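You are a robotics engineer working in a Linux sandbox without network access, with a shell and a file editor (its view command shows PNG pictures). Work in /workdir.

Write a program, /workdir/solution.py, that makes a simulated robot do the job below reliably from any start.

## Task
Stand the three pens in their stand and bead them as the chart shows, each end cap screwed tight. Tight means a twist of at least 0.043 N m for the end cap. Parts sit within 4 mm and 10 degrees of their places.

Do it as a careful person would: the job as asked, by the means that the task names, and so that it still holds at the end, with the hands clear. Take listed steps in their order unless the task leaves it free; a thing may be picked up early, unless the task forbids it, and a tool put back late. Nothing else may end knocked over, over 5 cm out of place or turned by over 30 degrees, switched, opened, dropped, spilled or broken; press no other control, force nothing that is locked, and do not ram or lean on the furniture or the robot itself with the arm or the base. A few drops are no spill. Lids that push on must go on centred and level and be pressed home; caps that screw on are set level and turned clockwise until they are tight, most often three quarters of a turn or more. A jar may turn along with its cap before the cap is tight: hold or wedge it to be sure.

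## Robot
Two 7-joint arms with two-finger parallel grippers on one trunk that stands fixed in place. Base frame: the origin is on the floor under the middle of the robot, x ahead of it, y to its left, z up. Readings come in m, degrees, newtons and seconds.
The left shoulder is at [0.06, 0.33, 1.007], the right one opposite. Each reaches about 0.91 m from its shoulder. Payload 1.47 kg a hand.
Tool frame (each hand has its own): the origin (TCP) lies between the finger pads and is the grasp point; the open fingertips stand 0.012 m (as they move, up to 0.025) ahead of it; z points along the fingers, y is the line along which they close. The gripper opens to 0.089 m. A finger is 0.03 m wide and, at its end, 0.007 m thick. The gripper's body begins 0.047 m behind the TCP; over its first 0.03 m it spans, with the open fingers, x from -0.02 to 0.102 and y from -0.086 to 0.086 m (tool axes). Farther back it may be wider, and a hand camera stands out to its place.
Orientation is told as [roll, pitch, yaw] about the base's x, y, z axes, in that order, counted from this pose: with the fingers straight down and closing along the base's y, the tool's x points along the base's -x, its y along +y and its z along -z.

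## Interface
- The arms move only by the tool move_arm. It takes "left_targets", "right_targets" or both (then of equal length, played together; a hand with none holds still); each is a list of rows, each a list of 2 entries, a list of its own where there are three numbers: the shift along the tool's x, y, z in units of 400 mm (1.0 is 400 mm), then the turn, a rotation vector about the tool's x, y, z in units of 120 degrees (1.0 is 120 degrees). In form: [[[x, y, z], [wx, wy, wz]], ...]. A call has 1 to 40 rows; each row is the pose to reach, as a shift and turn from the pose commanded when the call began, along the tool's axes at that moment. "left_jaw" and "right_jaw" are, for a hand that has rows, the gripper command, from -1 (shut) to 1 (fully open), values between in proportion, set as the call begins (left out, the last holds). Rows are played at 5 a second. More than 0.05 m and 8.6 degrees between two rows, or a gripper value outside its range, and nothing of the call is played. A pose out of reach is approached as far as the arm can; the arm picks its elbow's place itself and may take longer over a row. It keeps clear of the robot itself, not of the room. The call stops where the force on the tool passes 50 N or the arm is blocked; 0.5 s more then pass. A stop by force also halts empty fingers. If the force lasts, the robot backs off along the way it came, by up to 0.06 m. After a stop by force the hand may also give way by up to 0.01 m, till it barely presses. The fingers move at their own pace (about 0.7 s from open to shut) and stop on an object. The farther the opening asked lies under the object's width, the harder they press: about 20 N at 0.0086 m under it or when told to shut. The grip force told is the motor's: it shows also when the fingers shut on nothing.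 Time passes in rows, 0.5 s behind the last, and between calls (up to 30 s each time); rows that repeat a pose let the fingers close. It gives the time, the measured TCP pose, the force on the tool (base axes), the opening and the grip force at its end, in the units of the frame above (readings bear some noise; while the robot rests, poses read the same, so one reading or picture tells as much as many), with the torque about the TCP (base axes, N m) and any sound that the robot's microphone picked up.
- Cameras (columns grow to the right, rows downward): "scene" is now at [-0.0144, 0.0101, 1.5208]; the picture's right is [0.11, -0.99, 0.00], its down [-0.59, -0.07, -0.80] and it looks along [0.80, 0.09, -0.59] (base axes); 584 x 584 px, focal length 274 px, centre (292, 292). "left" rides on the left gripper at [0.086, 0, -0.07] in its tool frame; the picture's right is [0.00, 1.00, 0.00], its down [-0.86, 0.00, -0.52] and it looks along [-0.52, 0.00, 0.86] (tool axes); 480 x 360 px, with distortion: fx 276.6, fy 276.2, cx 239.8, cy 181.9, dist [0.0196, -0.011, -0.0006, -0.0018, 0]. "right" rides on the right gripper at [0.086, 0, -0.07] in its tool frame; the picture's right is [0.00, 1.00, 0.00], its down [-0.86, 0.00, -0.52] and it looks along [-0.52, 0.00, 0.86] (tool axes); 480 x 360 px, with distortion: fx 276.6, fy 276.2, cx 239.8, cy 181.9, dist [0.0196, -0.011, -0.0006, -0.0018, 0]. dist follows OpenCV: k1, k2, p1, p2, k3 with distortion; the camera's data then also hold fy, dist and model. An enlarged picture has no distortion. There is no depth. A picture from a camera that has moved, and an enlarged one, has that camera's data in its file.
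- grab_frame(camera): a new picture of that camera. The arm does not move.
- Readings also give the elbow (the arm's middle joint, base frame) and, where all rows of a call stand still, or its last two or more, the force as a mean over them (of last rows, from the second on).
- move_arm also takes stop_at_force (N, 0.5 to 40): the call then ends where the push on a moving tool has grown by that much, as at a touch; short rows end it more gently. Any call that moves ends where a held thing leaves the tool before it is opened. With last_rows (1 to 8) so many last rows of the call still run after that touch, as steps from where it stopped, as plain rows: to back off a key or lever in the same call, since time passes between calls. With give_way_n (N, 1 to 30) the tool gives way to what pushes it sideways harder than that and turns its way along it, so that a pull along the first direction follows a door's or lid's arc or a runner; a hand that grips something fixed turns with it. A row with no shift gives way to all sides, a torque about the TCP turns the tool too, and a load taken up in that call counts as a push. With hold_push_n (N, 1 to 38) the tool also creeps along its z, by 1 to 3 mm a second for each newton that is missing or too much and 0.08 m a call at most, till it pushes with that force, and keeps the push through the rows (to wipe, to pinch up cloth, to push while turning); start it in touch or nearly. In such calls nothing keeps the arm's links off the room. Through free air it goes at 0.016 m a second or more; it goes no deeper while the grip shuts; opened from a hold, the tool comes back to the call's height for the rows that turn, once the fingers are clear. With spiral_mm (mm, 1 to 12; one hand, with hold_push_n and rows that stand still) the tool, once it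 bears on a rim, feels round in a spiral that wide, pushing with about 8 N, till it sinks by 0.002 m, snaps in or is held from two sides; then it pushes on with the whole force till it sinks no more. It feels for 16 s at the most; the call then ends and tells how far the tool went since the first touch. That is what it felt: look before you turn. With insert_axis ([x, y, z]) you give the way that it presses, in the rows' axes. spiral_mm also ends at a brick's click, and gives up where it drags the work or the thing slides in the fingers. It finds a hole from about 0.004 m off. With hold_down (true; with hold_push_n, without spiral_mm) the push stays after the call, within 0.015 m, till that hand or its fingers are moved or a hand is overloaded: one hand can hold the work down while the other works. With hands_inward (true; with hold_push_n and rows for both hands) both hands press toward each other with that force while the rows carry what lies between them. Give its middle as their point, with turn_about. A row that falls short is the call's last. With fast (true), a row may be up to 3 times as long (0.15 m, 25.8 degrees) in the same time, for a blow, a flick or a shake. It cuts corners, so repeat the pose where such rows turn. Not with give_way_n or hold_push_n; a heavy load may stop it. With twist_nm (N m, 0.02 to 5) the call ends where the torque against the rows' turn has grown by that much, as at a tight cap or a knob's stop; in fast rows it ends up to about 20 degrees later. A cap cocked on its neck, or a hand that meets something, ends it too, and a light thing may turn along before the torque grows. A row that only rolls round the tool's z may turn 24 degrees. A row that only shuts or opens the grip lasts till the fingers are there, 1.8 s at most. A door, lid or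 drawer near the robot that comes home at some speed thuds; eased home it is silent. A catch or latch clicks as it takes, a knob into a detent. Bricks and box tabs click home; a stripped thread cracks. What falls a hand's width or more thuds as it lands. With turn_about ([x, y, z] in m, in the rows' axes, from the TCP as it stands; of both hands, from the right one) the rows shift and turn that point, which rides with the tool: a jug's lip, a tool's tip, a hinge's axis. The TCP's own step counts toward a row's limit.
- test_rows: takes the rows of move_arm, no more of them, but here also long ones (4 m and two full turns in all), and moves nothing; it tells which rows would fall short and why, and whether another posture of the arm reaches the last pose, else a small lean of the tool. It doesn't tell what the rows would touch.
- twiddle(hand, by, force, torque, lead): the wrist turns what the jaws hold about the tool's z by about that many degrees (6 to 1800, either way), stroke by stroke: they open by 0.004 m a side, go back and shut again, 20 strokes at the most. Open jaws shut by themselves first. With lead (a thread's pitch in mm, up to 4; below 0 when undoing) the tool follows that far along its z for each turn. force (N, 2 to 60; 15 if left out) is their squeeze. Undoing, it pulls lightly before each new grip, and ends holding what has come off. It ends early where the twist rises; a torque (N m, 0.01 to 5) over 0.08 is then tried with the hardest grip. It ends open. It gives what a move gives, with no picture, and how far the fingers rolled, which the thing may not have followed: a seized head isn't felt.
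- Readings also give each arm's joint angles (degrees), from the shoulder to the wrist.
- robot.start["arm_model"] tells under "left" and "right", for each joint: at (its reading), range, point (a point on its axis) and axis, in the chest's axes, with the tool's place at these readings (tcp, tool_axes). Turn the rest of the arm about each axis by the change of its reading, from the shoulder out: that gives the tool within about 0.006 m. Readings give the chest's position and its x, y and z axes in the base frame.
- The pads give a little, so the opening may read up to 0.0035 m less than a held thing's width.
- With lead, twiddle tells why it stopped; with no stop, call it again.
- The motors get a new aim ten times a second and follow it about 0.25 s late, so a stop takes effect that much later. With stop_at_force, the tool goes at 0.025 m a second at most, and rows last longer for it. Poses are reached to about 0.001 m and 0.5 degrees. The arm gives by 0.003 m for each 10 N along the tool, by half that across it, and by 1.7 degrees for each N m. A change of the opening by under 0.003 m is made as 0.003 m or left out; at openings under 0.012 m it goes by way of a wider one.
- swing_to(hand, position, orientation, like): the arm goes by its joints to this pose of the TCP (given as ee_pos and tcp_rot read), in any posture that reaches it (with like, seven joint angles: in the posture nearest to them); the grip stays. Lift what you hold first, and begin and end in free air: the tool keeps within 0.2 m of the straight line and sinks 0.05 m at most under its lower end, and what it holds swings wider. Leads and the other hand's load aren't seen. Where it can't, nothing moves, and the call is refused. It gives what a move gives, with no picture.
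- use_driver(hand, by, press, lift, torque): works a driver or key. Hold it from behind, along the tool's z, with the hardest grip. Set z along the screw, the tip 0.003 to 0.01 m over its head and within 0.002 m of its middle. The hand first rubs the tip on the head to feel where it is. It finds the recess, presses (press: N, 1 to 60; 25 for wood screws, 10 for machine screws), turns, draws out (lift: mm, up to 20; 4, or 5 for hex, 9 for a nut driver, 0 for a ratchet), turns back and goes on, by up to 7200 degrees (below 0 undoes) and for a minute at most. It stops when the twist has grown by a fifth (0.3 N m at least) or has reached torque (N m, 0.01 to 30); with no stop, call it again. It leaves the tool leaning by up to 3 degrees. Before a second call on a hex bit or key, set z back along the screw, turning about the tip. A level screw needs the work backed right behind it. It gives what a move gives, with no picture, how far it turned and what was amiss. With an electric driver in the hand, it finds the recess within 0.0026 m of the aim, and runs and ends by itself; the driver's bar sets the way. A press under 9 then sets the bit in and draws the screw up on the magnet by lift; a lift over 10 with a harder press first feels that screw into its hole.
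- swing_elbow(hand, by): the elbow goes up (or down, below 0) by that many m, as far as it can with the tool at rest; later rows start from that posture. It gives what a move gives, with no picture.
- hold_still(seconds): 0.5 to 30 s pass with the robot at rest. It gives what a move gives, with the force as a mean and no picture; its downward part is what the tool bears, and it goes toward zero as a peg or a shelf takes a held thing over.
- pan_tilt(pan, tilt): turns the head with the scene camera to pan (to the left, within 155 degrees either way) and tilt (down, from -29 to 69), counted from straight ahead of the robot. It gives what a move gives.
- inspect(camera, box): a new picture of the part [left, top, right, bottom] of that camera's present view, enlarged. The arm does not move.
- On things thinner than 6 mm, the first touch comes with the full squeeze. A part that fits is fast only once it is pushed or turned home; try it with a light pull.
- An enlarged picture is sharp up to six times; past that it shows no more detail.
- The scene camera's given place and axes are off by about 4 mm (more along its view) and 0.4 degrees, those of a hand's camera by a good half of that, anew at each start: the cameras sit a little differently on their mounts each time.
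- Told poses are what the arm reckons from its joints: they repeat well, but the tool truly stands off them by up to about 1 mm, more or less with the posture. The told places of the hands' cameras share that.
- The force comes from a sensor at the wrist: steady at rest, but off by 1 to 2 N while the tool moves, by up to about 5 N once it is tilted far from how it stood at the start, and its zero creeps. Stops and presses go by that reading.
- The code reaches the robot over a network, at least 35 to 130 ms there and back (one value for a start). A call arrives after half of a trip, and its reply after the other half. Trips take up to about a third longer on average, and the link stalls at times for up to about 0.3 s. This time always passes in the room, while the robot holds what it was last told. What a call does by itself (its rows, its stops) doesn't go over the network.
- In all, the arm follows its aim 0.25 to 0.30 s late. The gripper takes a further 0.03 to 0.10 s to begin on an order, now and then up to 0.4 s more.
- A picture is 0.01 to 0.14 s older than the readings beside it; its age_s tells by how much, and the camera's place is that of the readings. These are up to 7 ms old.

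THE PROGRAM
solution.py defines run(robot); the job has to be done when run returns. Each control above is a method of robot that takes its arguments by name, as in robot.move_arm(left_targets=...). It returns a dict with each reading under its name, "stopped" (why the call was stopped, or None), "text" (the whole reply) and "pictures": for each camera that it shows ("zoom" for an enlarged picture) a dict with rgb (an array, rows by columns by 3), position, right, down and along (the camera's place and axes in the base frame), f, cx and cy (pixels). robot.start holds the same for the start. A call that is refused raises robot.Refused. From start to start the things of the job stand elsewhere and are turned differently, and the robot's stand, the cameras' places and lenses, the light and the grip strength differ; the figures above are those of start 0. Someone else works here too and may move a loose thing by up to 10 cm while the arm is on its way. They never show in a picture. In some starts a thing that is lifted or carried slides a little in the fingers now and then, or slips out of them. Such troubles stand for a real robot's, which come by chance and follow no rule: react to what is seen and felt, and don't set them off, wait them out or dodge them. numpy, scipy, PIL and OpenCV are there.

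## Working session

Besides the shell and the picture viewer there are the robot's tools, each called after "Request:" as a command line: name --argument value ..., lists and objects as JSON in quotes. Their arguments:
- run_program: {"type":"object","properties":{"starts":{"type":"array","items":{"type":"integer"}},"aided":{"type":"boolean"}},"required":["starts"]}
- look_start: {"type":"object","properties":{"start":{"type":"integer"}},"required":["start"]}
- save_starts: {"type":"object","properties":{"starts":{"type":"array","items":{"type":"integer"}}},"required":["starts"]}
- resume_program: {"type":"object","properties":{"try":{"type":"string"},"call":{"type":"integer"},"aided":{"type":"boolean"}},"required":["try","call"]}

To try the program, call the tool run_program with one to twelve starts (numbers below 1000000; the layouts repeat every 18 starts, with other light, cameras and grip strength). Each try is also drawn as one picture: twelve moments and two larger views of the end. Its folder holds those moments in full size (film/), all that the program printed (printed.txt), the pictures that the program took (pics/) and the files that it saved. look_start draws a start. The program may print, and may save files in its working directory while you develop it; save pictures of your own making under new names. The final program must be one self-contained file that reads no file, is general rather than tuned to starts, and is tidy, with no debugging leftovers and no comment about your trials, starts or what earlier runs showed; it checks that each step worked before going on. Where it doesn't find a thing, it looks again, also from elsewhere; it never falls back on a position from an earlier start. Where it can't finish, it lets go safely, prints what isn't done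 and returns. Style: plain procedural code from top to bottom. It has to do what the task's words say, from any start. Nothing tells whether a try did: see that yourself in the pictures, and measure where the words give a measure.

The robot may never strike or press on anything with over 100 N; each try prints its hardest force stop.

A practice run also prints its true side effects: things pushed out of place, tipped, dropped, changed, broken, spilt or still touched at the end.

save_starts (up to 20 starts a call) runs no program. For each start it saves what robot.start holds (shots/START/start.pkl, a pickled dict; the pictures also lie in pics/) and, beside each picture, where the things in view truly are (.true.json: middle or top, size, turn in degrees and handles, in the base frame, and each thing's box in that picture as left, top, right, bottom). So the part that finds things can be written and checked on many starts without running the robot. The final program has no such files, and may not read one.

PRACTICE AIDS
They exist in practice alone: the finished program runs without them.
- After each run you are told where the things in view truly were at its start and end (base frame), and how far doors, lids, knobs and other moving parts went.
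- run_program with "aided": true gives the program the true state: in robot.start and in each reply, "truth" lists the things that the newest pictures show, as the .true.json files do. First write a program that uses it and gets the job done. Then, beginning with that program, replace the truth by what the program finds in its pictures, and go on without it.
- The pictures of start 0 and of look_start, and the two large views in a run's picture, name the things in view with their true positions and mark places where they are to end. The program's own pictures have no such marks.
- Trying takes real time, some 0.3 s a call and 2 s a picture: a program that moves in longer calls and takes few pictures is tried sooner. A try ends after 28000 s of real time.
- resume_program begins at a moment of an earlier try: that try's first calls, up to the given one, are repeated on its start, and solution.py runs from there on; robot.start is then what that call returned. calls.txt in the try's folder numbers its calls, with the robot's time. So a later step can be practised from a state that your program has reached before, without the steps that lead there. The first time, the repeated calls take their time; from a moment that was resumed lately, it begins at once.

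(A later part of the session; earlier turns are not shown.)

```bash
cd /workdir && cat src/p2.py && cat src/dbg.py
```

```text
# ---------------------------------------------------------------- moving

def tool(azimuth, tilt):
    """Fingers tilted from straight down towards azimuth, closing level, with the camera on top."""
    return turn('yz', [180 - tilt, azimuth]) @ turn('z', 180)


def radial(hand, point):
    return bearing(point - SHOULDER[hand])


def other(hand):
    return HANDS[hand == 'left']


def pose(job, hand):
    axes = turn('xyz', job.reading[hand + '_tcp_rot']) @ np.diag([-1, 1, -1])
    return np.array(job.reading[hand + '_ee_pos']) + axes @ CORNER, axes


def width(job, hand):
    return job.reading[hand + '_grip_width']


def steps(path, step):
    """The poses of path with others between them, near enough to each other to be rows."""
    poses = path[:1]
    for point, axes in path[1:]:
        start, start_axes = poses[-1]
        spin = Rotation.from_matrix(start_axes.T @ axes).as_rotvec()
        count = int(max(np.linalg.norm(point - start) / step, np.degrees(np.linalg.norm(spin)) / 8.4)) + 1
        poses += [(start + share * (point - start), start_axes @ Rotation.from_rotvec(share * spin).as_matrix())
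                  for share in np.arange(1, count + 1) / count]
    return poses


def move(job, hand, path, opening=None, step=0.04, **options):
    """Takes the hand through the poses of path; tells why it was stopped, or None."""
    poses = steps([job.aim[hand]] + path, step)
    if opening is not None:
        options[hand + '_jaw'] = float(np.clip(2 * opening / 0.089 - 1, -1, 1))
    for first in range(0, len(poses) - 1, 40):
        (start, start_axes), *rest = poses[first:first + 41]
        rows = [[((start_axes.T @ (point - axes @ CORNER - start) + CORNER) / 0.4).tolist(),
                 (Rotation.from_matrix(start_axes.T @ axes).as_rotvec(degrees=True) / 120).tolist()]
                for point, axes in rest]
        job.reading = job.robot.move_arm(**{hand + '_targets': rows}, **options)
        if job.reading['stopped']:
            job.aim[hand] = pose(job, hand)
            return job.reading['stopped']
        job.aim[hand] = rest[-1]
    return None


def glide(job, hand, path, opening=None, step=0.04):
    """A move through free air, which has to arrive."""
    stopped = move(job, hand, path + path[-1:], opening, step)
    if stopped or np.linalg.norm(pose(job, hand)[0] - path[-1][0]) > 0.004:
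        job.aim[hand] = pose(job, hand)
        raise Trouble(f'the {hand} hand did not get to its place ({stopped})')


def set_fingers(job, hand, opening):
    move(job, hand, [job.aim[hand]], opening)
    return width(job, hand)


def wrist_at(hand, point, axes):
    """Where the wrist is at a pose: up the tool's axis, and beside it towards the robot and downwards."""
    aside = heading(radial(hand, point)) + UP
    aside -= axes[:, 2] * (aside @ axes[:, 2])
    return point - axes @ (CORNER + 0.247 * UP) - 0.076 * aside / np.linalg.norm(aside)


def spare_reach(hand, point, axes):
    return ARM_SPAN - np.linalg.norm(wrist_at(hand, point, axes) - SHOULDER[hand])


def aspect(axes):
    """Azimuth and tilt of a hand's orientation."""
    return bearing(axes[:, 1]) + 90, np.degrees(np.arctan2(axes[2, 0], -axes[2, 2]))


def facing_out(hand, point):
    """The pose in which a hand travels: it faces straight out from the shoulder."""
    return point, tool(radial(hand, point), LOOK_TILT)


def way_out(hand, point, axes, z):
    """Poses from a pose up to the height z, where the hand turns till it faces out; all drawn in to be in reach."""
    ahead, top = radial(hand, point), at_height(point, max(z, point[2]))
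    poses = [(point + 0.3 * (top - point), axes), (top, axes), (top, tool(ahead, aspect(axes)[1])),
             facing_out(hand, top)]
    return [(place + 1.2 * min(spare_reach(hand, place, turned) - 0.005, 0) * heading(ahead), turned)
            for place, turned in poses]


def arc(hand, start, end):
    """The poses that a hand passes when it swings from one point to another."""
    ends = [(radial(hand, point), apart(point, SHOULDER[hand]), point[2]) for point in (start, end)]
    return [facing_out(hand, at_height(SHOULDER[hand] + radius * heading(azimuth), z))
            for azimuth, radius, z in np.linspace(*ends, 12)]


def swing(job, hand, point):
    """Goes by the joints to face out at point, with the elbow up and the wrist unwound."""
    point, axes = facing_out(hand, point)
    wrist = wrist_at(hand, point, axes) - SHOULDER[hand]
    span = np.linalg.norm(wrist)
    lift = np.degrees(np.arcsin(wrist[2] / span) + np.arccos((UPPER ** 2 + span ** 2 - LOWER ** 2) / (2 * UPPER * span)))
    bend = np.degrees(np.arccos((span ** 2 - UPPER ** 2 - LOWER ** 2) / (2 * UPPER * LOWER)))
    shoulder, elbow = 80 - lift, 23 + bend
    like = [radial(hand, point) * (-1 if hand == 'left' else 1), shoulder, 0, elbow, 0,
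            180 - LOOK_TILT - shoulder - elbow, 0]
    angles = Rotation.from_matrix(axes @ np.diag([-1, 1, -1])).as_euler('xyz', degrees=True)
    try:
        job.reading = job.robot.swing_to(hand=hand, position=(point - axes @ CORNER).tolist(),
                                         orientation=angles.tolist(), like=like)
    except job.robot.Refused:
        log('swing refused')
        glide(job, hand, [(point, axes)])
    job.aim[hand] = pose(job, hand) if job.reading['stopped'] else (point, axes)
    if job.reading['stopped']:
        raise Trouble(f'the {hand} arm was stopped in a swing')


def travel(job, hand, point, axes, opening=None):
    """Goes up, across and down to a pose; above the pens where the lower way isn't clear."""
    ways = []
    for end in (job.aim[hand], (point, axes)):
        low = way_out(hand, *end, LOW_Z)
        ways.append(low if is_clear(job, steps(low[1:], 0.02), 0.02) else way_out(hand, *end, HIGH_Z))
    out, back = ways
    corners = [out[-1][0], back[-1][0]]
    if not is_clear(job, arc(hand, *corners), 0.03):
        corners[1:1] = [way_out(hand, *facing_out(hand, corner), HIGH_Z)[-1][0] for corner in corners]
    if not all(map(np.allclose, job.aim[hand], out[-1])) and move(job, hand, out):
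        raise Trouble(f'the {hand} hand was stopped on its way up')
    for corner in corners[1:]:
        if not np.allclose(corner, job.aim[hand][0]):
            swing(job, hand, corner)
    glide(job, hand, back[-2::-1] + [(point, axes)], opening)


def park(job, hand):
    if np.linalg.norm(job.aim[hand][0] - PARK[hand]) > 0.001:
        travel(job, hand, *facing_out(hand, PARK[hand]))


def let_go(job, hand):
    """Opens the fingers a little and draws them back along themselves."""
    job.held.pop(hand, None)
    point, axes = job.aim[hand] = pose(job, hand)
    set_fingers(job, hand, width(job, hand) + 0.012)
    glide(job, hand, [(point - 0.045 * axes[:, 2], axes)], step=0.025)


# ---------------------------------------------------------------- keeping clear

def block(low, high, spacing):
    """Points on the faces of a box."""
    sides = [np.linspace(a, b, int((b - a) / spacing) + 2) for a, b in zip(low, high)]
    points = np.stack(np.meshgrid(*sides), -1).reshape(-1, 3)
    return points[((points == low) | (points == high)).any(1)]


@lru_cache
def hand_shape(opening):
    """Points on a hand with its camera, in tool axes from the fingers' corner."""
    finger = block((-0.015, 0, -0.044), (0.015, 0.008, 0.025), 0.003)
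    finger[:, 1] = opening / 2 + finger[:, 1] * np.interp(finger[:, 2], [-0.04, 0.01], [2.5, 1])
    half = 0.055 + 0.35 * opening
    return np.vstack([finger, finger * [1, -1, 1], block((-0.022, -half, -0.08), (0.022, half, -0.044), 0.01),
                      block((-0.04, -0.055, -0.2), (0.04, 0.055, -0.08), 0.02),
                      block((0.03, -0.022, -0.11), (0.105, 0.022, -0.048), 0.015)]) - CORNER


def in_frame(thing, points):
    """Level coordinates of points along and across a thing."""
    return ((points - thing.centre) @ turn('z', thing.yaw))[..., :2]


def outside(thing, half, points):
    """How far points lie outside a thing's rectangle (below 0 within it)."""
    over = np.abs(in_frame(thing, points)) - half[:2]
    return np.linalg.norm(np.maximum(over, 0), axis=-1) + np.minimum(over.max(-1), 0)


def floor_under(job, point):
    if outside(job.stand, STAND_HALF, point) < 0:
        return at_height(point, STAND_Z)
    return at_height(point, MAT_Z if outside(job.mat, MAT_HALF, point) < 0 else TABLE_Z)


def hole(stand, pen, z=STAND_Z):
    return at_height(stand.centre + (1 - pen.index) * HOLE_PITCH * heading(stand.yaw), z)


def clearance(job, points, ignore=None, parts=True):
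    """The least distance from points to the things on the table."""
    z = points[:, 2]
    gaps = [np.maximum(outside(job.stand, STAND_HALF, points), z - STAND_Z),
            np.maximum(outside(job.rack, RACK_HALF, points), z - RACK_Z - 0.01)]
    for pen in job.pens:
        if pen is not ignore and pen.standing:
            gaps.append(np.maximum(apart(points, hole(job.stand, pen)) - 0.011, z - TIP_Z - 0.012))
    for part in job.parts:
        if parts and part is not ignore and (part.checked or part.score > 0.35):
            radius, height = PARTS[part.kind][:2]
            gaps.append(np.maximum(apart(points, part.centre) - radius, z - part.centre[2] - max(radius, height / 2)))
    return np.min(gaps)


def is_clear(job, poses, margin):
    return job.rack is None or all(clearance(job, point + hand_shape(LOOK_OPENING) @ axes.T) > margin
                                   for point, axes in poses)


def elbow_y(hand, point, axes):
    """How far to the right the elbow comes at a pose: it swings out as the hand turns to the left."""
    azimuth, tilt = aspect(axes)
    ahead = radial(hand, point)
    swivel = np.clip(wrap(azimuth - ahead), 0, 38) * (0.007 if tilt > 45 else 0.0025)
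    return SHOULDER[hand][1] + 0.23 * heading(ahead)[1] - swivel


def room(job, hand, point, axes, opening, ignore=None):
    """How much room a hand has at a pose, counted up to a comfortable 0.01 m; below 0 if the pose won't do."""
    wrist = wrist_at(hand, point, axes)
    if spare_reach(hand, point, axes) < 0 or min(wrist[1], elbow_y(hand, point, axes)) < job.mat.centre[1] - SIDE_ROOM:
        return -1
    points = point + hand_shape(opening) @ axes.T
    gaps = [0.01, clearance(job, points, ignore), wrist[2] - 0.06 - MAT_Z]
    if point[2] < MAT_Z - 0.001:
        gaps.append(np.maximum(outside(job.mat, MAT_HALF, points), points[:, 2] - MAT_Z).min())
    return min(gaps)


def best_axes(job, hand, point, tilt, opening, ignore=None):
    """The room and the orientation of the best pose at point; facing straight out from the shoulder is liked."""
    ahead = radial(hand, point)
    rated = [(room(job, hand, point, tool(ahead + off, tilt), opening, ignore), off) for off in range(-90, 91, 5)]
    gap, off = max(rated, key=lambda option: option[0] - 0.00005 * abs(option[1]))
    return gap, tool(ahead + off, tilt)


# ---------------------------------------------------------------- looking

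def as_camera(picture):
    return {key: np.array(picture[key]) for key in ('rgb', 'position', 'right', 'down', 'along', 'f', 'cx', 'cy')}


def photograph(job, camera, points):
    """An enlarged picture of what lies round points, from the scene camera or a hand's."""
    if camera == 'scene':
        cam, shift = job.scene_cam, job.shift['scene']
    else:
        point, axes = pose(job, camera)
        mount = job.mount[camera]
        cam = {**mount, **{key: axes @ mount[key] for key in ('right', 'down', 'along')},
               'position': point + axes @ mount['position']}
        shift = axes @ job.shift[camera]
    size = np.array(cam['rgb'].shape[1::-1])
    pixels = project(cam, points - shift)
    half = size * np.clip((np.ptp(pixels, axis=0) / size).max(), 1 / 6, 1) / 2
    middle = np.clip((pixels.min(0) + pixels.max(0)) / 2, half, size - half)
    reply = job.robot.inspect(camera=camera, box=[int(edge) for edge in (*(middle - half), *(middle + half))])
    cam = as_camera(reply['pictures']['zoom'])
    cam['position'] = cam['position'] + shift
    gain = job.gain[camera]
    cam['rgb'] = np.float32(np.minimum(cam['rgb'] * gain, 255 * gain.min()))
    return cam


def look(job, camera, centre, half, step, crisp=False):
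    return top_view(photograph(job, camera, square(centre, half)), centre, half, step, crisp)


def balance(job, camera):
    """Sets a camera's colour gains so that the mat shows grey."""
    rgb = look(job, camera, job.mat.centre - [0.04, 0, 0], (0.1, 0.25), 0.003).rgb.reshape(-1, 3) + 1
    job.gain[camera] = job.gain[camera] / np.median(rgb / rgb.mean(1, keepdims=True), 0)


def calibrate(job, hand):
    """Finds where a hand's camera really sits, from how the inner edges of the open fingers show."""
    point, axes = pose(job, hand)
    corners = [point + axes @ (PAD_CORNER - CORNER + [0, side * LOOK_OPENING / 2, 0]) for side in (-1, 1)]
    cam = photograph(job, hand, square(point, 0.036))
    slope = cv2.Sobel(cv2.GaussianBlur(np.log(cam['rgb'].mean(2) + 10), (0, 0), 1), -1, 1, 0)
    offsets = np.stack(np.meshgrid(*[np.arange(-45, 45, 0.5)] * 2), -1)
    run = np.linspace(0.004, 0.02, 30)[:, None]
    found = []
    for side, corner in zip((-1, 1), corners):
        edge = project(cam, corner + np.vstack([run * axes[:, 0], -run * axes[:, 2]]))
        score = -side * sum(sample(slope, offsets + pixel) for pixel in edge)
        found.append(project(cam, corner) + offsets.reshape(-1, 2)[score.argmax()])
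    fit = least_squares(lambda mm: (project(cam, corners - axes @ mm / 1000) - found).ravel(), np.zeros(3))
    job.shifts[hand].append(job.shift[hand] + fit.x / 1000)
    job.shift[hand] = np.median(job.shifts[hand], axis=0)


def note_stand(job, found):
    """Keeps the numbering of the holes: the stand's yaw points to the first one."""
    before = job.stand.yaw if job.stand else 75
    job.stand = SimpleNamespace(centre=found.centre, yaw=before + wrap(found.yaw - before, 180))


def spot_stand(job):
    view = look(job, 'scene', at_height(job.mat.centre, STAND_Z), (0.26, 0.45), 0.003)
    found = best_fit(view, stand_shape, range(0, 180, 4), 0.35, 'brown')
    if found.score < 0.35:
        raise Trouble('the stand is not to be seen')
    view = look(job, 'scene', found.centre, 0.15, 0.001)
    note_stand(job, best_fit(view, stand_shape, found.yaw + np.arange(-4, 4.1, 0.5), 0.01))


def measure_stand(job, hand):
    """Measures the stand with a hand's camera from where the hand is."""
    cam = photograph(job, hand, square(job.stand.centre, 0.25))
    found = best_fit(top_view(cam, job.stand.centre, 0.25, 0.002), stand_shape,
                     job.stand.yaw + np.arange(-45, 46, 3), 0.14, 'brown')
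    found = best_fit(top_view(cam, found.centre, 0.14, 0.0007), stand_shape,
                     found.yaw + np.arange(-3, 3.1, 0.5), 0.01)
    log('stand', hand, found)
    if found.score < 0.38:
        raise Trouble('the hand does not see the stand')
    note_stand(job, found)


def visit_stand(job, hand, opening=None):
    """Brings a hand before the stand and measures it from there."""
    park(job, other(hand))
    azimuth = radial(hand, job.stand.centre)
    travel(job, hand, at_height(job.stand.centre, HIGH_Z) - 0.13 * heading(azimuth), tool(azimuth, LOOK_TILT), opening)
    if not job.shifts[hand]:
        balance(job, hand)
        calibrate(job, hand)
    measure_stand(job, hand)


def spot_parts(job, view):
    """What looks like a loose bead or cap in a view of the scene camera."""
    scores = []
    for kind in PARTS:
        bodies = [part_surface(kind) @ turn('z', yaw).T for yaw in range(0, 90, 15 if 'cube' in kind else 90)]
        share = area_mean(view, tint(view.rgb, kind), 0.8 * bodies[0])
        scores.append(np.max([edge_match(view, [body]) for body in bodies], 0) * np.minimum(share + 0.3, 1))
    busy = view.edges[0] + view.edges[2]
    clutter = (9 * area_mean(view, busy, ring(0.033, 0)) - 4 * area_mean(view, busy, ring(0.022, 0))) / 5
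    best = np.max(scores, 0)
    peaks = (best == cv2.dilate(best, np.ones((41, 41)))) & (best - clutter / 2 > 0.25)
    found = []
    for row, column in np.argwhere(peaks):
        near = {kind: score[max(row - 5, 0):row + 6, max(column - 5, 0):column + 6].max()
                for kind, score in zip(PARTS, scores)}
        kind = max(near, key=near.get)
        ray = np.array([onto_level(view.cam['position'], view.points[row, column], z + PARTS[kind][1] / 2)
                        for z in np.arange(TIP_Z, TABLE_Z - 0.002, -0.001)])
        ray = ray[:np.argmin([point[2] - PARTS[kind][1] / 2 > floor_under(job, point)[2] for point in ray])]
        centre = ray[-1]
        if clearance(job, ray, parts=False) > 0.003 and outside(job.rack, RACK_HALF + 0.015, centre) > 0 \
                and min(apart(centre, hole(job.stand, pen)) for pen in job.pens) > 0.012:
            score = best[row, column] - clutter[row, column] / 2
            found.append(SimpleNamespace(kind=kind, centre=centre, checked=False, likeness=near, score=score))
    return found


def note_parts(job, found):
    for part in sorted(found, key=lambda part: -part.score):
        along, ahead = in_frame(job.mat, part.centre) * [1, -1]
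        on_table = abs(along) < 0.59 and -0.23 < ahead < 0.16
        if on_table and all(apart(part.centre, known.centre) > 0.014 for known in job.parts):
            job.parts.append(part)
    log('parts', *[f'{p.kind} {(p.centre * 1000).round()} {p.score:.2f};' for p in job.parts])


def survey(job):
    """With both hands out of the way, finds the mat, the stand, the lying pens and the loose parts."""
    for hand in HANDS:
        park(job, hand)
    spot_mat(job)
    spot_stand(job)
    for pen in job.pens:
        if not pen.standing:
            spot_pen(job, pen)
    job.parts, found = [], []
    for along in (-0.48, -0.24, 0, 0.24, 0.48):
        centre = job.mat.centre + along * heading(job.mat.yaw) + [-0.03, 0, 0.007]
        parts = spot_parts(job, look(job, 'scene', centre, (0.2, 0.16), 0.0008))
        found += [part for part in parts if abs(part.centre[1] - centre[1]) < 0.14]
    note_parts(job, found)


def search(job):
    """Looks for loose parts from above with the hands' cameras, which also see behind things."""
    for hand, along in (('left', 0.36), ('left', 0.12), ('right', -0.12), ('right', -0.36)):
        park(job, other(hand))
        centre = job.mat.centre + along * heading(job.mat.yaw) + [0.1, 0, 0.007]
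        travel(job, hand, at_height(centre, HIGH_Z) - [0.06, 0, 0], tool(radial(hand, centre), LOOK_TILT), 0.085)
        for ahead in (0, -0.22):
            note_parts(job, spot_parts(job, look(job, hand, centre + [ahead, 0, 0], (0.15, 0.2), 0.0008)))


def spot_mat(job):
    view = look(job, 'scene', np.array([0.71, 0.0, MAT_Z]), (0.27, 0.55), 0.002)
    job.mat = best_fit(view, lambda yaw: slab_shape(MAT_HALF, yaw), np.arange(80, 100.1, 1), 0.2)
    if job.mat.score < 0.25:
        raise Trouble('the mat is not to be seen')


def lying_pen_shape(yaw):
    return pen_shape(turn('yz', [90, yaw]))


def spot_pen(job, pen):
    """Finds a lying pen with the scene camera; its place is its collar's, its yaw that of its rod."""
    view = look(job, 'scene', at_height(job.mat.centre, RACK_Z) - [0.03, 0, 0], (0.2, 0.5), 0.002)
    found = best_fit(view, lying_pen_shape, range(0, 360, 6), 0.5, pen.colour)
    log('spot', pen.colour, found)
    if found.score < 0.25 or found.share < 0.15:
        raise Trouble(f'the {pen.colour} pen is not to be seen')
    pen.centre, pen.yaw = found.centre, found.yaw


def stack_top(parts):
    """The height of the top of the parts on a pen."""
    return COLLAR_Z + sum(PARTS[kind][1] for kind in parts) + (0.003 if 'end cap' in parts else 0)


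def peer(job, hand, pen, axes, side):
    """A picture of a standing pen from in front and from one side."""
    plumb = hole(job.stand, pen, TIP_Z)
    point = plumb + turn('z', bearing(axes[:, 2])) @ [-0.06, 0.04 * side, 0.04]
    start, start_axes = job.aim[hand]
    glide(job, hand, [(at_height(start, max(start[2], point[2])), start_axes), (point, axes)])
    return photograph(job, hand, square(plumb - 0.01 * UP, 0.03))


def find_top(job, pen, parts, cams):
    """Fits the last of parts on a pen, at the height that they give it."""
    kind = parts[-1]
    middle = hole(job.stand, pen, stack_top(parts) - PARTS[kind][1] / 2)
    first, *also = (top_view(cam, middle, 0.03, 0.0003) for cam in cams)
    surface = part_surface(kind)
    yaws = range(0, 90, 5 if 'cube' in kind else 90)
    return best_fit(first, lambda yaw: [surface @ turn('z', yaw).T], yaws, 0.01, kind, also)


def find_glint(cams, guess, reach):
    """The score and the place of the bright end face of a rod that all pictures show near a guess."""
    options = []
    for rise in np.arange(-0.005, 0.0051, 0.0005):
        score = 0
        for cam in cams:
            view = top_view(cam, guess + rise * UP, reach + 0.003, 0.00015)
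            light = np.log(view.rgb[..., 2] + 15)
            face, end = (area_mean(view, light, ring(share * ROD_RADIUS, 0)) for share in (0.57, 1))
            score += np.sqrt(np.maximum(face - end, 0)) * (apart(view.points, guess) < reach) / len(cams)
        options.append((score.max(), view.points.reshape(-1, 3)[score.argmax()]))
    return max(options, key=lambda option: option[0])


def find_tip(job, hand, pen, axes):
    """Measures where the tip of a standing pen's rod is, from two sides."""
    cams = [peer(job, hand, pen, axes, side) for side in (1, -1)]
    guess, reach = hole(job.stand, pen, TIP_Z), 0.01
    for cam in cams:
        keep('tip', cam, pen=pen, plumb=guess, hand=hand)
    if pen.parts:
        top = find_top(job, pen, pen.parts, cams)
        log('under', top)
        if top.score < 0.33:
            raise Trouble(f'the {pen.parts[-1]} on the {pen.colour} pen is not where it was')
        guess, reach = onto_level(hole(job.stand, pen, PIVOT_Z), top.centre, TIP_Z), 0.005
    if 'end cap' in pen.parts:
        return guess
    score, tip = find_glint(cams, guess, reach)
    log('tip', pen.colour, len(pen.parts), ((tip - hole(job.stand, pen, TIP_Z)) * 1000).round(1), f'{score:.2f} off {apart(tip, guess) * 1000:.1f}')
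    if score < 0.3:
        raise Trouble(f'the tip of the {pen.colour} pen is not where it was')
    # The height is both measured and known; the middle between the two is surest.
    between = (cams[0]['position'] + cams[1]['position']) / 2
    return at_height(onto_level(between, tip, (tip[2] + TIP_Z) / 2), TIP_Z)


def shows_on_top(job, hand, pen, axes, parts):
    """Whether the last of parts is to be seen on a pen, at the height that they give it."""
    cam = peer(job, hand, pen, axes, 0)
    keep('stack', cam, pen=pen, parts=parts, hand=hand, plumb=hole(job.stand, pen, TIP_Z))
    found = find_top(job, pen, parts, [cam])
    log('top', parts[-1], found)
    return found.score > 0.4


import pickle, copy, traceback
RESUME = TEST = None
DBG = SimpleNamespace(job=None, kept=[], truth=None, lines=[])
def log(*a):
    def f(x):
        if isinstance(x, SimpleNamespace) and hasattr(x, 'score'):
            return f"[{getattr(x,'kind','')} {(x.centre[:2]*1000).round(1)} y{x.yaw:.1f} t{getattr(x,'tilt',0)} s{x.score:.2f} c{x.share:.2f}]"
        return str(x)[:70] if isinstance(x, str) else str(x)
    DBG.lines.append(f"{DBG.job.reading['clock']:.0f} #{DBG.n} " + ' '.join(f(x) for x in a))
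def keep(tag, view, **k):
    cam = view.cam if isinstance(view, SimpleNamespace) else view
    cam = dict(cam); cam['rgb'] = cv2.imencode('.jpg', np.uint8(cam['rgb']), [1, 97])[1]
    DBG.kept.append(dict(tag=tag, cam=cam, centre=getattr(view, 'centre', None), truth=DBG.truth, n=DBG.n, pose=pose(DBG.job, k['hand']) if 'hand' in k else None, **copy.deepcopy(k)))
class Spy:
    def __init__(s, r): s.r = r; s.start = r.start; s.Refused = r.Refused; DBG.n = 0
    def __getattr__(s, name):
        def call(**k):
            if name in ('move_arm', 'swing_to') and 'job' in vars(DBG) and DBG.job:
                small = lambda c: {**c, 'rgb': np.zeros(c['rgb'].shape[:2] + (0,))}
                st = {a: b for a, b in vars(DBG.job).items() if a not in ('robot', 'reading')}
                st['mount'] = {h: small(c) for h, c in st['mount'].items()}
                if 'scene_cam' in st: st['scene_cam'] = small(st['scene_cam'])
                DBG.states[DBG.n] = pickle.dumps(st)
            r = getattr(s.r, name)(**k); DBG.n += 1
            if 'pictures' in r and r['pictures']: DBG.truth = r.get('truth')
            if r.get('stopped') and 'as was asked' not in r['stopped'] and 'amount asked' not in r['stopped']: DBG.lines.append(f"   #{DBG.n} stopped: {r['stopped'][:150]}")
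            for h in HANDS:
                if h + '_targets' in k or k.get('hand') == h:
                    if h == 'right' and DBG.n > 6: DBG.elbow = min(DBG.elbow, r['right_elbow'][1])
                    DBG.moves.append(f"#{DBG.n} {r['clock']:.0f} {name[:5]} {h} {np.round(r[h+'_ee_pos'],3)} q{np.round(r[h+'_joint angles']).astype(int)} e{np.round(r[h+'_elbow'],2)} F{r[h+'_contact_force']} w{r[h+'_grip_width']}")
            if 'sound' in r['text'].lower() or 'heard' in r['text'].lower(): DBG.lines.append(f"   #{DBG.n} sound: " + str({a: b for a, b in r.items() if 'sound' in a or 'heard' in a})[:150])
            return r
        return call
def run(robot):
    DBG.states = {}; DBG.elbow = 0; DBG.moves = []
    if RESUME:
        DBG.job = job = SimpleNamespace(robot=Spy(robot), reading=robot.start, **pickle.loads(RESUME[1])); DBG.n = RESUME[0]
        if 'left_ee_pos' not in job.reading: job.reading = job.robot.hold_still(seconds=0.5)
    else:
        DBG.job = job = begin(Spy(robot))
    try:
        (TEST or main)(job)
    except Exception:
        print(''.join(traceback.format_exc().splitlines(True)[-1:]), [f.lineno for f in traceback.extract_tb(__import__('sys').exc_info()[2])]); print('\n'.join(DBG.lines[-3:]))
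    print("done", DBG.elbow, [(len(p.parts), p.tight) for p in job.pens])
    open('log.txt', 'w').write('\n'.join(DBG.lines) + '\n')
    open('moves.txt', 'w').write('\n'.join(DBG.moves) + '\n')
    pickle.dump(DBG.kept, open('kept.pkl', 'wb')); pickle.dump(DBG.states, open('states.pkl', 'wb'))
```

```bash
cd /workdir && cat src/p3.py
```

```text
# ---------------------------------------------------------------- picking up and putting down

def pick(job, hand, name, size, point, axes):
    """Takes a thing of a width from the pose above, with the fingers' corner at point, and lifts it."""
    stopped = move(job, hand, [(point, axes)], stop_at_force=6)
    grip = set_fingers(job, hand, 0)
    log('pick', name, f'{grip:.4f}', stopped, ((pose(job, hand)[0] - point) * 1000).round(1))
    if not size - 0.004 < grip < size + 0.002:
        raise Trouble(f'the fingers missed the {name}')
    job.held[hand] = SimpleNamespace(point=point, axes=axes)
    glide(job, hand, [(point + 0.03 * UP, axes)], step=0.015)


def put_down(job, hand, point, axes):
    travel(job, hand, point + 0.012 * UP, axes)
    move(job, hand, [(point, axes)], step=0.003, stop_at_force=3)
    let_go(job, hand)


# ---------------------------------------------------------------- pens

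PEN_GRIP = np.array([0.015, 0.0, -0.004])  # where a pen lies between the fingers, from their corner
GRIP_TO_COLLAR = 0.034


def take_pen(job, hand, pen):
    """Picks a lying pen up by its barrel."""
    park(job, other(hand))
    azimuth = radial(hand, pen.centre)
    travel(job, hand, pen.centre + 0.07 * UP - 0.04 * heading(azimuth), tool(azimuth, LOOK_TILT), LOOK_OPENING)
    found = best_fit(look(job, hand, pen.centre, 0.11, 0.0005), lying_pen_shape,
                     pen.yaw + np.arange(-8, 8.1, 1), 0.02, pen.colour)
    log('pen', pen.colour, found)
    if found.score < 0.25 or found.share < 0.15:
        raise Trouble(f'the {pen.colour} pen is not where it was')
    rod = heading(found.yaw)
    roll = 12 * np.sign(np.cross(UP, rod) @ heading(azimuth))
    axes = Rotation.from_rotvec(roll * rod, degrees=True).as_matrix() @ tool(found.yaw, PEN_TILT - 90)
    point = found.centre - GRIP_TO_COLLAR * rod - axes @ PEN_GRIP
    glide(job, hand, [(point + 0.06 * UP - 0.02 * heading(azimuth), axes), (point + 0.02 * UP, axes)], 0.022)
    pick(job, hand, f'{pen.colour} pen', 2 * BARREL_RADIUS, point, axes)
    back = -0.06 * heading(azimuth)
    glide(job, hand, [(point + back + 0.1 * UP, axes),
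                      (at_height(point + back, HIGH_Z), tool(azimuth, LOOK_TILT))])


def stand_pen(job, pen):
    hand = min(HANDS, key=lambda hand: apart(pen.centre, SHOULDER[hand]))
    take_pen(job, hand, pen)
    visit_stand(job, hand)
    gap, axes = best_axes(job, hand, hole(job.stand, pen, HOLD_Z), PEN_TILT, PEN_OPENING)
    if gap < 0.002:
        raise Trouble(f'the hole for the {pen.colour} pen is out of reach')
    home = at_height(hole(job.stand, pen) - axes @ PEN_GRIP, STAND_Z)
    above = (home + 0.038 * UP, axes)
    glide(job, hand, way_out(hand, *above, HIGH_Z)[::-1] + [above])
    keep('held pen', photograph(job, hand, square(job.aim[hand][0], 0.03)), pen=pen, hand=hand)
    if not move(job, hand, [(home + 0.003 * UP, axes)], stop_at_force=6):
        move(job, hand, [(home - 0.006 * UP, axes)], step=0.0015, stop_at_force=4)
    point = pose(job, hand)[0]
    log('insert', f'{gap:.3f} {point[2] - STAND_Z:.4f}', job.reading[hand + '_contact_force'])
    if not -0.004 < point[2] - STAND_Z < 0.016:
        raise Trouble(f'the {pen.colour} pen did not go into its hole')
    glide(job, hand, [(point + 0.002 * UP, axes)])
    pen.standing = True
    let_go(job, hand)


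def hold_pen(job, hand, pen):
    """Grips a standing pen by its barrel, just above the stand; gives the hand's orientation."""
    visit_stand(job, hand)
    gap, axes = best_axes(job, hand, hole(job.stand, pen, HOLD_Z), PEN_TILT, PEN_OPENING, pen)
    if gap < 0.002:
        raise Trouble(f'the {hand} hand has no room to hold the {pen.colour} pen')
    point = hole(job.stand, pen, HOLD_Z) + 0.004 * heading(bearing(axes[:, 2]))
    travel(job, hand, point - 0.045 * axes[:, 2], axes, PEN_OPENING)
    stopped = move(job, hand, [(point, axes)], stop_at_force=6)
    grip = set_fingers(job, hand, 0)
    log('hold', hand, f'{gap:.4f} {grip:.4f}', round(bearing(axes[:, 2])), stopped)
    if stopped or not 0.007 < grip < 0.013:
        raise Trouble(f'the {hand} hand did not get hold of the {pen.colour} pen')
    return axes


# ---------------------------------------------------------------- loose parts

def family(kind):
    return HUES.get(kind.split()[0])


def fit_part(view, kind, reach):
    """Fits a part's outline, upright or lying; tilt and yaw tell the way of its axis."""
    lying = range(0, 360 if kind == 'end cap' else 180, 10)
    choices = [(0, yaw) for yaw in range(0, 90, 3)] if 'cube' in kind else [(0, 0)] + [(90, yaw) for yaw in lying]
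    surface = part_surface(kind)
    found = best_fit(view, lambda angles: [surface @ turn('yz', angles).T], choices, reach, kind)
    found.kind, (found.tilt, found.yaw) = kind, found.yaw
    return found


def find_bore(view, found):
    """Sets the tilt and yaw of a round bead or a cube by where its dark bore shows; if it doesn't, it lies."""
    half = PARTS[found.kind][1] / 2
    rings = np.array([ring(0.0017, half - 0.0008), ring(0.0045, half - 0.0008)])
    light = view.cam['rgb'].max(2)
    darkness = {}
    for angles in [(0, found.yaw)] + [(tilt, yaw) for tilt in range(20, 71, 5) for yaw in range(0, 360, 8)]:
        bore, around = sample(light, project(view.cam, found.centre + rings @ turn('yz', angles).T))
        darkness[angles] = bore.mean() / np.percentile(around, 25)
        if 'cube' in found.kind:
            break
    angles = min(darkness, key=darkness.get)
    log('bore', f'{darkness[angles]:.2f}', angles)
    found.tilt, found.yaw = angles if darkness[angles] < 0.85 else (90, found.yaw + 90 * np.random.randint(2) * ('cube' in found.kind))


def measure_rim(job, hand, place):
    """Corrects the mat's place by how its rim runs near a place."""
    view = look(job, hand, at_height(place, MAT_Z), 0.045, 0.0007)
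    inner = slab_shape(MAT_HALF - 0.004, job.mat.yaw)[:1]
    shape = [body + job.mat.centre - view.centre for body in slab_shape(MAT_HALF, job.mat.yaw) + inner]
    shift = best_fit(view, lambda _: shape, [0], 0.014).centre - view.centre
    near = np.abs(in_frame(job.mat, place)) > MAT_HALF[:2] - 0.035
    sides = turn('z', job.mat.yaw)[:, :2][:, near]
    keep('rim', view, hand=hand, mat=job.mat, shift=shift)
    log('rim', (shift * 1000).round(1), near)
    job.mat.centre = job.mat.centre + sides @ (shift @ sides)


def examine(job, hand, part):
    """Looks at a loose part from straight above: what it is, where, and how it lies. Tells if it is there."""
    park(job, other(hand))
    job.parts = [known for known in job.parts if known is not part]
    for height in (0.05, 0.1, 0.2):
        point = floor_under(job, part.centre) + height * UP
        gap, axes = best_axes(job, hand, point, LOOK_TILT, LOOK_OPENING)
        if gap > 0.005:
            break
    else:
        return False
    travel(job, hand, point, axes, LOOK_OPENING)
    if len(job.shifts[hand]) < 3:
        calibrate(job, hand)
    if abs(outside(job.mat, MAT_HALF, part.centre) - 0.01) < 0.025:
        measure_rim(job, hand, part.centre)
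    view = look(job, hand, floor_under(job, part.centre) + PARTS[part.kind][1] / 2 * UP, 0.034, 0.00025, crisp=True)
    keep('examine', view, hand=hand, kind=part.kind)
    found = max((fit_part(view, kind, 0.018) for kind in PARTS if family(kind) == family(part.kind)),
                key=lambda found: found.score)
    mottle = np.log(view.rgb.max(2) + 15)[apart(view.points, found.centre) < 0.0045].std()
    log('examine', hand, part.kind, found, ((found.centre - part.centre)[:2] * 1000).round(1), f'{mottle:.2f}')
    if found.score < (0.33 if mottle > 0.15 else 0.62):
        return False
    if 'round' in found.kind or 'cube' in found.kind:
        find_bore(view, found)
    radius, height = PARTS[found.kind][:2]
    middle = floor_under(job, found.centre)[2] + (radius if found.tilt else height / 2)
    part.centre = onto_level(view.cam['position'], found.centre, middle)
    part.kind, part.tilt, part.yaw, part.checked = found.kind, found.tilt, found.yaw, True
    job.parts.append(part)
    return True


def opening_for(kind):
    return 2 * PARTS[kind][0] + 0.01


def grasps(job, hand, part, tilts):
    """The workable ways to grip a part, each with its merit: mainly the lesser of the room and the hold."""
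    if 'cube' in part.kind or part.tilt and 'round' not in part.kind:
        azimuths = part.yaw + np.arange(0, 360, 90 if 'cube' in part.kind else 180)
    else:
        azimuths = range(0, 360, 10)
    floor, found = floor_under(job, part.centre), []
    for azimuth, tilt, setback, rise in product(azimuths, tilts, (0, 0.0015, 0.003, 0.005, 0.008, 0.027), (0, 0.0025)):
        axes, off = tool(azimuth, tilt), abs(wrap(azimuth - radial(hand, part.centre)))
        point = floor - setback * heading(azimuth) + (rise + 0.03 * max(-axes[2, 0], 0)) * UP
        grip = axes.T @ (part.centre - point)
        hold = min(grip[0], 0.03 - grip[0], -grip[2], 0.0025)
        if hold > 0.001 and off < (165 if tilt < 30 else 65):
            gap = room(job, hand, point, axes, opening_for(part.kind), part)
            if gap > 0.0005:
                merit = min(gap, hold) + 0.1 * gap - 0.000005 * off - 0.01 * setback - 0.2 * rise
                found.append(SimpleNamespace(point=point, axes=axes, tilt=tilt, grip=grip, merit=merit))
    return found


def grasp_part(job, hand, part, grasp):
    above = grasp.point + 0.015 * UP
    if np.trace(grasp.axes.T @ job.aim[hand][1]) > 2.4:
        glide(job, hand, [(at_height(above, job.aim[hand][0][2]), grasp.axes), (above, grasp.axes)],
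              opening_for(part.kind))
    else:
        travel(job, hand, above, grasp.axes, opening_for(part.kind))
    job.parts = [known for known in job.parts if known is not part]
    pick(job, hand, part.kind, 2 * PARTS[part.kind][0], grasp.point, grasp.axes)
    job.held[hand].grip = grasp.grip


def relay(job, hand, part):
    """Moves a part to a free spot on the mat that both hands reach, and turns it upright as far as it can."""
    way = turn('yz', [part.tilt, part.yaw]) @ UP
    options = []
    for grasp, tilt in product(grasps(job, hand, part, (-15, 0, 10, 25, 40, 60)), range(-15, 61, 5)):
        upward = (tool(0, tilt) @ grasp.axes.T @ way)[2]
        askew = np.degrees(np.arccos(np.clip(upward if part.kind == 'end cap' else abs(upward), -1, 1)))
        options.append((grasp.merit - 0.00004 * askew, grasp, tilt, askew))
    if not options:
        raise Trouble(f'the {hand} hand has no room to take the {part.kind}')
    _, grasp, tilt, askew = max(options, key=lambda option: option[0])
    spots = []
    for x, y in product((-0.11, -0.08, -0.05), np.arange(-0.24, 0.25, 0.02)):
        spot = np.array([job.mat.centre[0] + x, y, MAT_Z])
        axes = tool(radial(hand, spot), tilt)
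        height = max(PARTS[part.kind][1] / 2 - (axes @ grasp.grip)[2], -0.03 * axes[2, 0], 0)
        point = at_height(spot - axes @ grasp.grip, MAT_Z + height)
        if spare_reach(hand, point, axes) > 0.015 and room(job, hand, point, axes, 0.035, part) > 0.005:
            spots.append((min(clearance(job, spot[None], part), 0.05) - 0.03 * apart(spot, part.centre), spot, point, axes))
    if not spots:
        raise Trouble(f'there is no free spot for the {part.kind}')
    _, spot, point, axes = max(spots, key=lambda option: option[0])
    log('relay', f'{grasp.merit:.4f}', round(bearing(grasp.axes[:, 0] - grasp.axes[:, 2] * 0)), grasp.tilt, tilt, round(askew), (grasp.grip * 1000).round(1), spot.round(3))
    grasp_part(job, hand, part, grasp)
    put_down(job, hand, point, axes)
    part.centre = spot + PARTS[part.kind][1] / 2 * UP
    job.parts.append(part)


def likeliest(job, kind):
    """The loose part that is most likely to be of a kind, or None."""
    options = [part for part in job.parts if part.kind == kind or family(part.kind) == family(kind) and not part.checked]
    return max(options, default=None, key=lambda part: part.checked + part.score
               + 3 * (part.likeness[kind] - max(part.likeness.values())))


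def take_part(job, kind, tilt, hands):
    """Picks up an upright part of a kind with one of hands; gives that hand."""
    searched, relays = False, 0
    while relays < 8:
        if not likeliest(job, kind) and not searched:
            search(job)
            searched = True
        part = likeliest(job, kind)
        if part is None:
            raise Trouble(f'no {kind} is to be found')
        floor = floor_under(job, part.centre) + 0.002 * UP
        hand = max(HANDS, key=lambda hand: 0.02 * (hand in hands) - 0.01 * apart(floor, SHOULDER[hand])
                   + best_axes(job, hand, floor, tilt, opening_for(kind), part)[0])
        if examine(job, hand, part) and part.kind == kind:
            direct = grasps(job, hand, part, [tilt]) if hand in hands and not part.tilt else []
            if direct:
                grasp = max(direct, key=lambda grasp: grasp.merit)
                log('grasp', f'{grasp.merit:.4f}', round(bearing(grasp.axes[:, 2]) - radial(hand, grasp.point)), (grasp.grip * 1000).round(1))
                grasp_part(job, hand, part, grasp)
                return hand
            relay(job, hand, part)
            relays += 1
    raise Trouble(f'the {kind} could not be set upright')


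# ---------------------------------------------------------------- threading and capping

def held_foot(job, hand, kind):
    """Measures where the foot of the held part is, from the fingers' corner, in tool axes."""
    point, axes = pose(job, hand)
    height = PARTS[kind][1]
    view = look(job, hand, point + axes @ job.held[hand].grip, 0.018, 0.00015)
    keep('held', view, hand=hand, kind=kind)
    body = part_surface(kind) @ turn('z', bearing(axes[:, 2])).T
    bore = [] if kind == 'end cap' else [ring(0.0022, height / 2 - 0.0008), ring(0.003, height / 2)]
    found = best_fit(view, lambda _: [body] + bore, [0], 0.006)
    log('held', f'{found.score:.2f}', ((found.centre - view.centre) @ turn('z', bearing(axes[:, 2])) * 1000).round(1)[:2])
    return axes.T @ (found.centre - height / 2 * UP - point)


def lower_onto_rod(job, hand, pen, kind, axes, depth, enough):
    """Lowers the held part over a rod's tip, by depth at the most and at least by enough; gives the tip."""
    for attempt in range(6):
        tip = find_tip(job, hand, pen, axes)
        aim = tip - axes @ held_foot(job, hand, kind) + (attempt > 1) * 0.001 * heading(90 * attempt)
        glide(job, hand, [(aim + 0.03 * UP, axes), (aim + 0.03 * UP, axes), (aim + 0.004 * UP, axes)], step=0.02)
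        lag = at_height(aim - pose(job, hand)[0], 0)
        down = (hole(job.stand, pen, PIVOT_Z) - tip) / (TIP_Z - PIVOT_Z)
        path = [(aim + lag + way * down, axes) for way in (-0.003, depth)]
        stopped = move(job, hand, path, step=0.0012 if kind == 'end cap' else 0.004, stop_at_force=4)
        sunk = aim[2] - pose(job, hand)[0][2]
        log('lower', kind, f'{depth:.4f} {sunk:.4f}', (lag[:2] * 1000).round(1), bool(stopped), job.reading[hand + '_contact_force'])
        if width(job, hand) < PARTS[kind][0]:
            break
        if sunk > enough:
            return tip
    raise Trouble(f'the {kind} did not go onto the {pen.colour} pen')


def thread(job, pen, kind):
    hand = take_part(job, kind, BEAD_TILT, HANDS)
    visit_stand(job, hand)
    plumb = hole(job.stand, pen, TIP_Z)
    gap, axes = best_axes(job, hand, plumb - 0.02 * UP, BEAD_TILT, opening_for(kind), pen)
    depth = max(depth for depth in np.linspace(0.01, TIP_Z - stack_top(pen.parts) - 0.002, 12)
                if depth == 0.01 or room(job, hand, plumb - depth * UP, axes, opening_for(kind), pen) > 0.004)
    tip = lower_onto_rod(job, hand, pen, kind, axes, depth, 0.006)
    keep('threaded', photograph(job, hand, square(tip, 0.015)), pen=pen, hand=hand, tip=tip, kind=kind)
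    let_go(job, hand)
    if not shows_on_top(job, hand, pen, axes, pen.parts + [kind]):
        raise Trouble(f'the {kind} is not on the {pen.colour} pen')
    pen.parts.append(kind)


def stroke_range(job, hand, pen, holder_axes):
    """The azimuths that a hand can take round a pen's cap beside the hand that holds the pen."""
    top = hole(job.stand, pen, TIP_Z)
    side = 1 if hand == 'right' else -1
    azimuths = radial(hand, top) + np.arange(-40, 41, 2.5)
    return [azimuth for azimuth in azimuths if spare_reach(hand, top, tool(azimuth, CAP_TILT)) > 0.008
            and side * (azimuth - bearing(holder_axes[:, 2])) > 20]


def stroke(job, hand, pen, centre, azimuths, twist):
    """Grips a cap anew and turns it clockwise, till the twist is reached; gives the share of the way it went."""
    start, end = (centre, tool(max(azimuths), CAP_TILT)), (centre, tool(min(azimuths), CAP_TILT))
    glide(job, hand, [job.aim[hand], start], opening_for('end cap'))
    job.aim[hand] = pose(job, hand)
    move(job, hand, [start, start], 0)
    if not 0.009 < width(job, hand) < 0.015:
        pen.parts.pop()
        raise Trouble(f'the end cap came off the {pen.colour} pen')
    move(job, hand, [end], twist_nm=twist)
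    turned = wrap(max(azimuths) - aspect(pose(job, hand)[1])[0])
    pen.turned += turned
    DBG.strokes.append(round(turned))
    return turned / np.ptp(azimuths)


def screw(job, hand, pen, centre, azimuths):
    """Runs a cap down its thread, then tightens it till more than the asked twist hardly turns it."""
    DBG.strokes = []
    for _ in range(int(2 * CAP_TURNS / np.ptp(azimuths))):
        if pen.turned < CAP_TURNS:
            stroke(job, hand, pen, centre, azimuths, 2 * TIGHT)
    for _ in range(5):
        DBG.strokes.append('|')
        for _ in range(3):
            stroke(job, hand, pen, centre, azimuths, 2 * TIGHT)
        if np.median([stroke(job, hand, pen, centre, azimuths, 1.25 * TIGHT) for _ in range(5)]) < 0.45:
            log('screwed', round(pen.turned), DBG.strokes, job.reading[hand + '_grip_force'])
            return
    log('screwed NOT', round(pen.turned), DBG.strokes, job.reading[hand + '_grip_force'])
    raise Trouble(f'the end cap of the {pen.colour} pen does not get tight')


def cap_pen(job, pen):
    hand = max(HANDS, key=lambda hand: capping_reach(job.stand, pen, hand))
    if 'end cap' not in pen.parts:
        take_part(job, 'end cap', CAP_TILT, [hand])
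    azimuths = stroke_range(job, hand, pen, hold_pen(job, other(hand), pen))
    axes = tool(max(azimuths) if hand == 'right' else min(azimuths), CAP_TILT)
    log('cap', hand, min(azimuths), max(azimuths))
    travel(job, hand, hole(job.stand, pen, HIGH_Z + 0.02) - 0.06 * heading(bearing(axes[:, 2])), axes)
    if 'end cap' in pen.parts:
        tip = find_tip(job, hand, pen, axes)
        glide(job, hand, [(tip + 0.03 * UP, axes), (tip - CAP_SINK * UP, axes)], opening_for('end cap'), step=0.01)
    else:
        tip = lower_onto_rod(job, hand, pen, 'end cap', axes, CAP_SINK + 0.003, CAP_SINK - 0.0015)
        pen.parts.append('end cap')
        pen.turned = 0
        del job.held[hand]
    screw(job, hand, pen, tip - (CAP_SINK + 0.001) * UP, azimuths)
    pen.tight = True
    set_fingers(job, hand, opening_for('end cap'))
    glide(job, hand, [(tip + 0.04 * UP, job.aim[hand][1]), (tip + 0.04 * UP, axes)])
    pen.tight = bool(shows_on_top(job, hand, pen, axes, pen.parts))
    park(job, hand)
    let_go(job, other(hand))
    if not pen.tight:
        raise Trouble(f'the end cap does not sit on the {pen.colour} pen')


# ---------------------------------------------------------------- shifting the stand

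def capping_reach(stand, pen, hand):
    """The reach that the arms have to spare when hand caps a pen and the other one holds it."""
    holder, top = other(hand), hole(stand, pen, TIP_Z)
    across = wrap(stand.yaw + 90 - radial(holder, top), 180)
    azimuth = radial(holder, top) + across - np.clip(across, -33, 33)
    return min(spare_reach(holder, at_height(top, HOLD_Z), tool(azimuth, PEN_TILT)),
               spare_reach(holder, top, tool(radial(holder, top), BEAD_TILT)),
               spare_reach(hand, top, tool(radial(hand, top) + 25, CAP_TILT)))


def out_of_reach(job, stand):
    """By how much the arms would fall short of the pens in a stand."""
    return sum(max(0.008 - max(capping_reach(stand, pen, hand) for hand in HANDS), 0) for pen in job.pens)


def out_of_place(job, stand):
    """By how much a stand would be too far from where it stood before it was dragged."""
    home = job.home or stand
    return max(apart(stand.centre, home.centre) - 0.025, 0) + 0.002 * max(abs(stand.yaw - home.yaw) - 15, 0)


def dragged(stand, pen, shift):
    """Where the stand goes when it is dragged by a pen."""
    arm = hole(stand, pen) - stand.centre
    spin = np.degrees(np.cross(arm, shift)[2] / (arm @ arm + 0.11 ** 2))
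    return SimpleNamespace(centre=stand.centre + arm + shift - turn('z', spin) @ arm, yaw=stand.yaw + spin)


def crowding(job, stand):
    """How far a stand would run into the things round it or off the mat."""
    corners = stand.centre + square(0, STAND_HALF) @ turn('z', stand.yaw).T
    things = np.array([part.centre for part in job.parts] + [job.rack.centre])
    margins = np.r_[[0.02] * len(job.parts), 0.09]
    return np.maximum(margins - outside(stand, STAND_HALF, things), 0).sum() + \
        np.maximum(outside(job.mat, MAT_HALF, corners), 0).sum()


def shift_stand(job, fault):
    """Drags the stand by its pens, a little at a time, as long as that lessens a fault of its place."""
    for _ in range(8):
        if not fault(job, job.stand):
            return
        options = [(fault(job, job.stand) + 0.3 * crowding(job, job.stand) - 0.002, None, None, None)]
        for pen, hand in product([pen for pen in job.pens if pen.standing], HANDS):
            point = hole(job.stand, pen, HOLD_Z)
            gap, axes = best_axes(job, hand, point, PEN_TILT, PEN_OPENING, pen)
            for length, azimuth in product((0.015, 0.03, 0.045, 0.06), range(0, 360, 20)):
                shift = length * heading(azimuth)
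                if gap > 0.003 and spare_reach(hand, point + shift, axes) > 0.005:
                    after = dragged(job.stand, pen, shift)
                    cost = fault(job, after) + 0.3 * crowding(job, after) + 0.02 * length
                    options.append((cost + 0.01 * apart(point, SHOULDER[hand]) - 0.008, pen, hand, shift))
        _, pen, hand, shift = min(options, key=lambda option: option[0])
        if pen is None:
            return
        log('drag', f'{fault(job, job.stand):.4f}', pen.colour, hand, shift.round(3))
        axes = hold_pen(job, hand, pen)
        job.home = job.home or job.stand
        move(job, hand, [(job.aim[hand][0] + 1.1 * shift, axes)], stop_at_force=15)
        job.stand = dragged(job.stand, pen, shift)
        let_go(job, hand)
        visit_stand(job, hand)


# ---------------------------------------------------------------- the job

def begin(robot):
    job = SimpleNamespace(robot=robot, reading=robot.start, aim={}, mount={}, held={}, parts=[], stand=None, home=None, rack=None,
                          shift={camera: np.zeros(3) for camera in HANDS + ('scene',)},
                          gain={camera: np.ones(3) for camera in HANDS + ('scene',)},
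                          shifts={hand: [] for hand in HANDS})
    job.pens = [SimpleNamespace(colour=colour, index=index, standing=False, parts=[], tight=False)
                for index, colour in enumerate(CHART)]
    for hand in HANDS:
        point, axes = job.aim[hand] = pose(job, hand)
        cam = as_camera(robot.start['pictures'][hand])
        job.mount[hand] = {**cam, **{key: axes.T @ cam[key] for key in ('right', 'down', 'along')},
                           'position': axes.T @ (cam['position'] - point)}
    return job


def take_stock(job):
    for hand in HANDS:
        swing(job, hand, PARK[hand])
    job.reading = job.robot.pan_tilt(pan=0, tilt=46)
    job.scene_cam = as_camera(job.robot.grab_frame(camera='scene')['pictures']['scene'])
    spot_mat(job)
    balance(job, 'scene')
    spot_stand(job)
    for hand in HANDS[::-1]:
        visit_stand(job, hand, LOOK_OPENING)
    measured = job.stand
    park(job, hand)
    spot_stand(job)
    job.shift['scene'] += measured.centre - job.stand.centre
    log('shifts', *[(s * 1000).round(1) for s in job.shift.values()])
    for pen in job.pens:
        spot_pen(job, pen)
    yaw = job.pens[0].yaw
    job.rack = SimpleNamespace(centre=np.mean([pen.centre for pen in job.pens], 0) - 0.034 * heading(yaw), yaw=yaw)


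def clear_hands(job):
    """Puts back what the hands carry, lets go of all else and parks them."""
    for hand in sorted(HANDS, key=lambda hand: -job.aim[hand][0][2]):
        if hand in job.held and width(job, hand) > 0.005:
            put_down(job, hand, job.held[hand].point, job.held[hand].axes)
        elif job.aim[hand][0][2] < TIP_Z + 0.02:
            let_go(job, hand)
        job.held.pop(hand, None)
        park(job, hand)


def next_pen(job):
    """Of the lying pens whose holes are within reach, the one for the farthest hole."""
    def rank(pen):
        hand = min(HANDS, key=lambda hand: apart(pen.centre, SHOULDER[hand]))
        point = hole(job.stand, pen, HOLD_Z)
        distance = apart(point, SHOULDER[hand])
        return distance if best_axes(job, hand, point, PEN_TILT, PEN_OPENING)[0] > 0.003 else -distance
    return max((pen for pen in job.pens if not pen.standing), key=rank)


def work(job):
    """Does whatever is left of the job."""
    while not all(pen.standing for pen in job.pens):
        shift_stand(job, out_of_reach)
        stand_pen(job, next_pen(job))
    for pen in job.pens:
        shift_stand(job, out_of_reach)
        for kind in CHART[pen.colour][len(pen.parts):]:
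            thread(job, pen, kind)
        if not pen.tight:
            cap_pen(job, pen)
    shift_stand(job, out_of_place)
    clear_hands(job)


def progress(job):
    return sum(pen.standing + len(pen.parts) + pen.tight for pen in job.pens)


def main(job):
    setbacks = []
    while len(setbacks) < 15 and setbacks.count(progress(job)) < 4:
        try:
            if setbacks:
                clear_hands(job)
            if job.rack is None:
                take_stock(job)
            survey(job)
            return work(job)
        except (Trouble, job.robot.Refused) as trouble:
            print(f"{job.reading['clock']:.0f} s:", trouble)
            log('TROUBLE', trouble)
            setbacks.append(progress(job))
```

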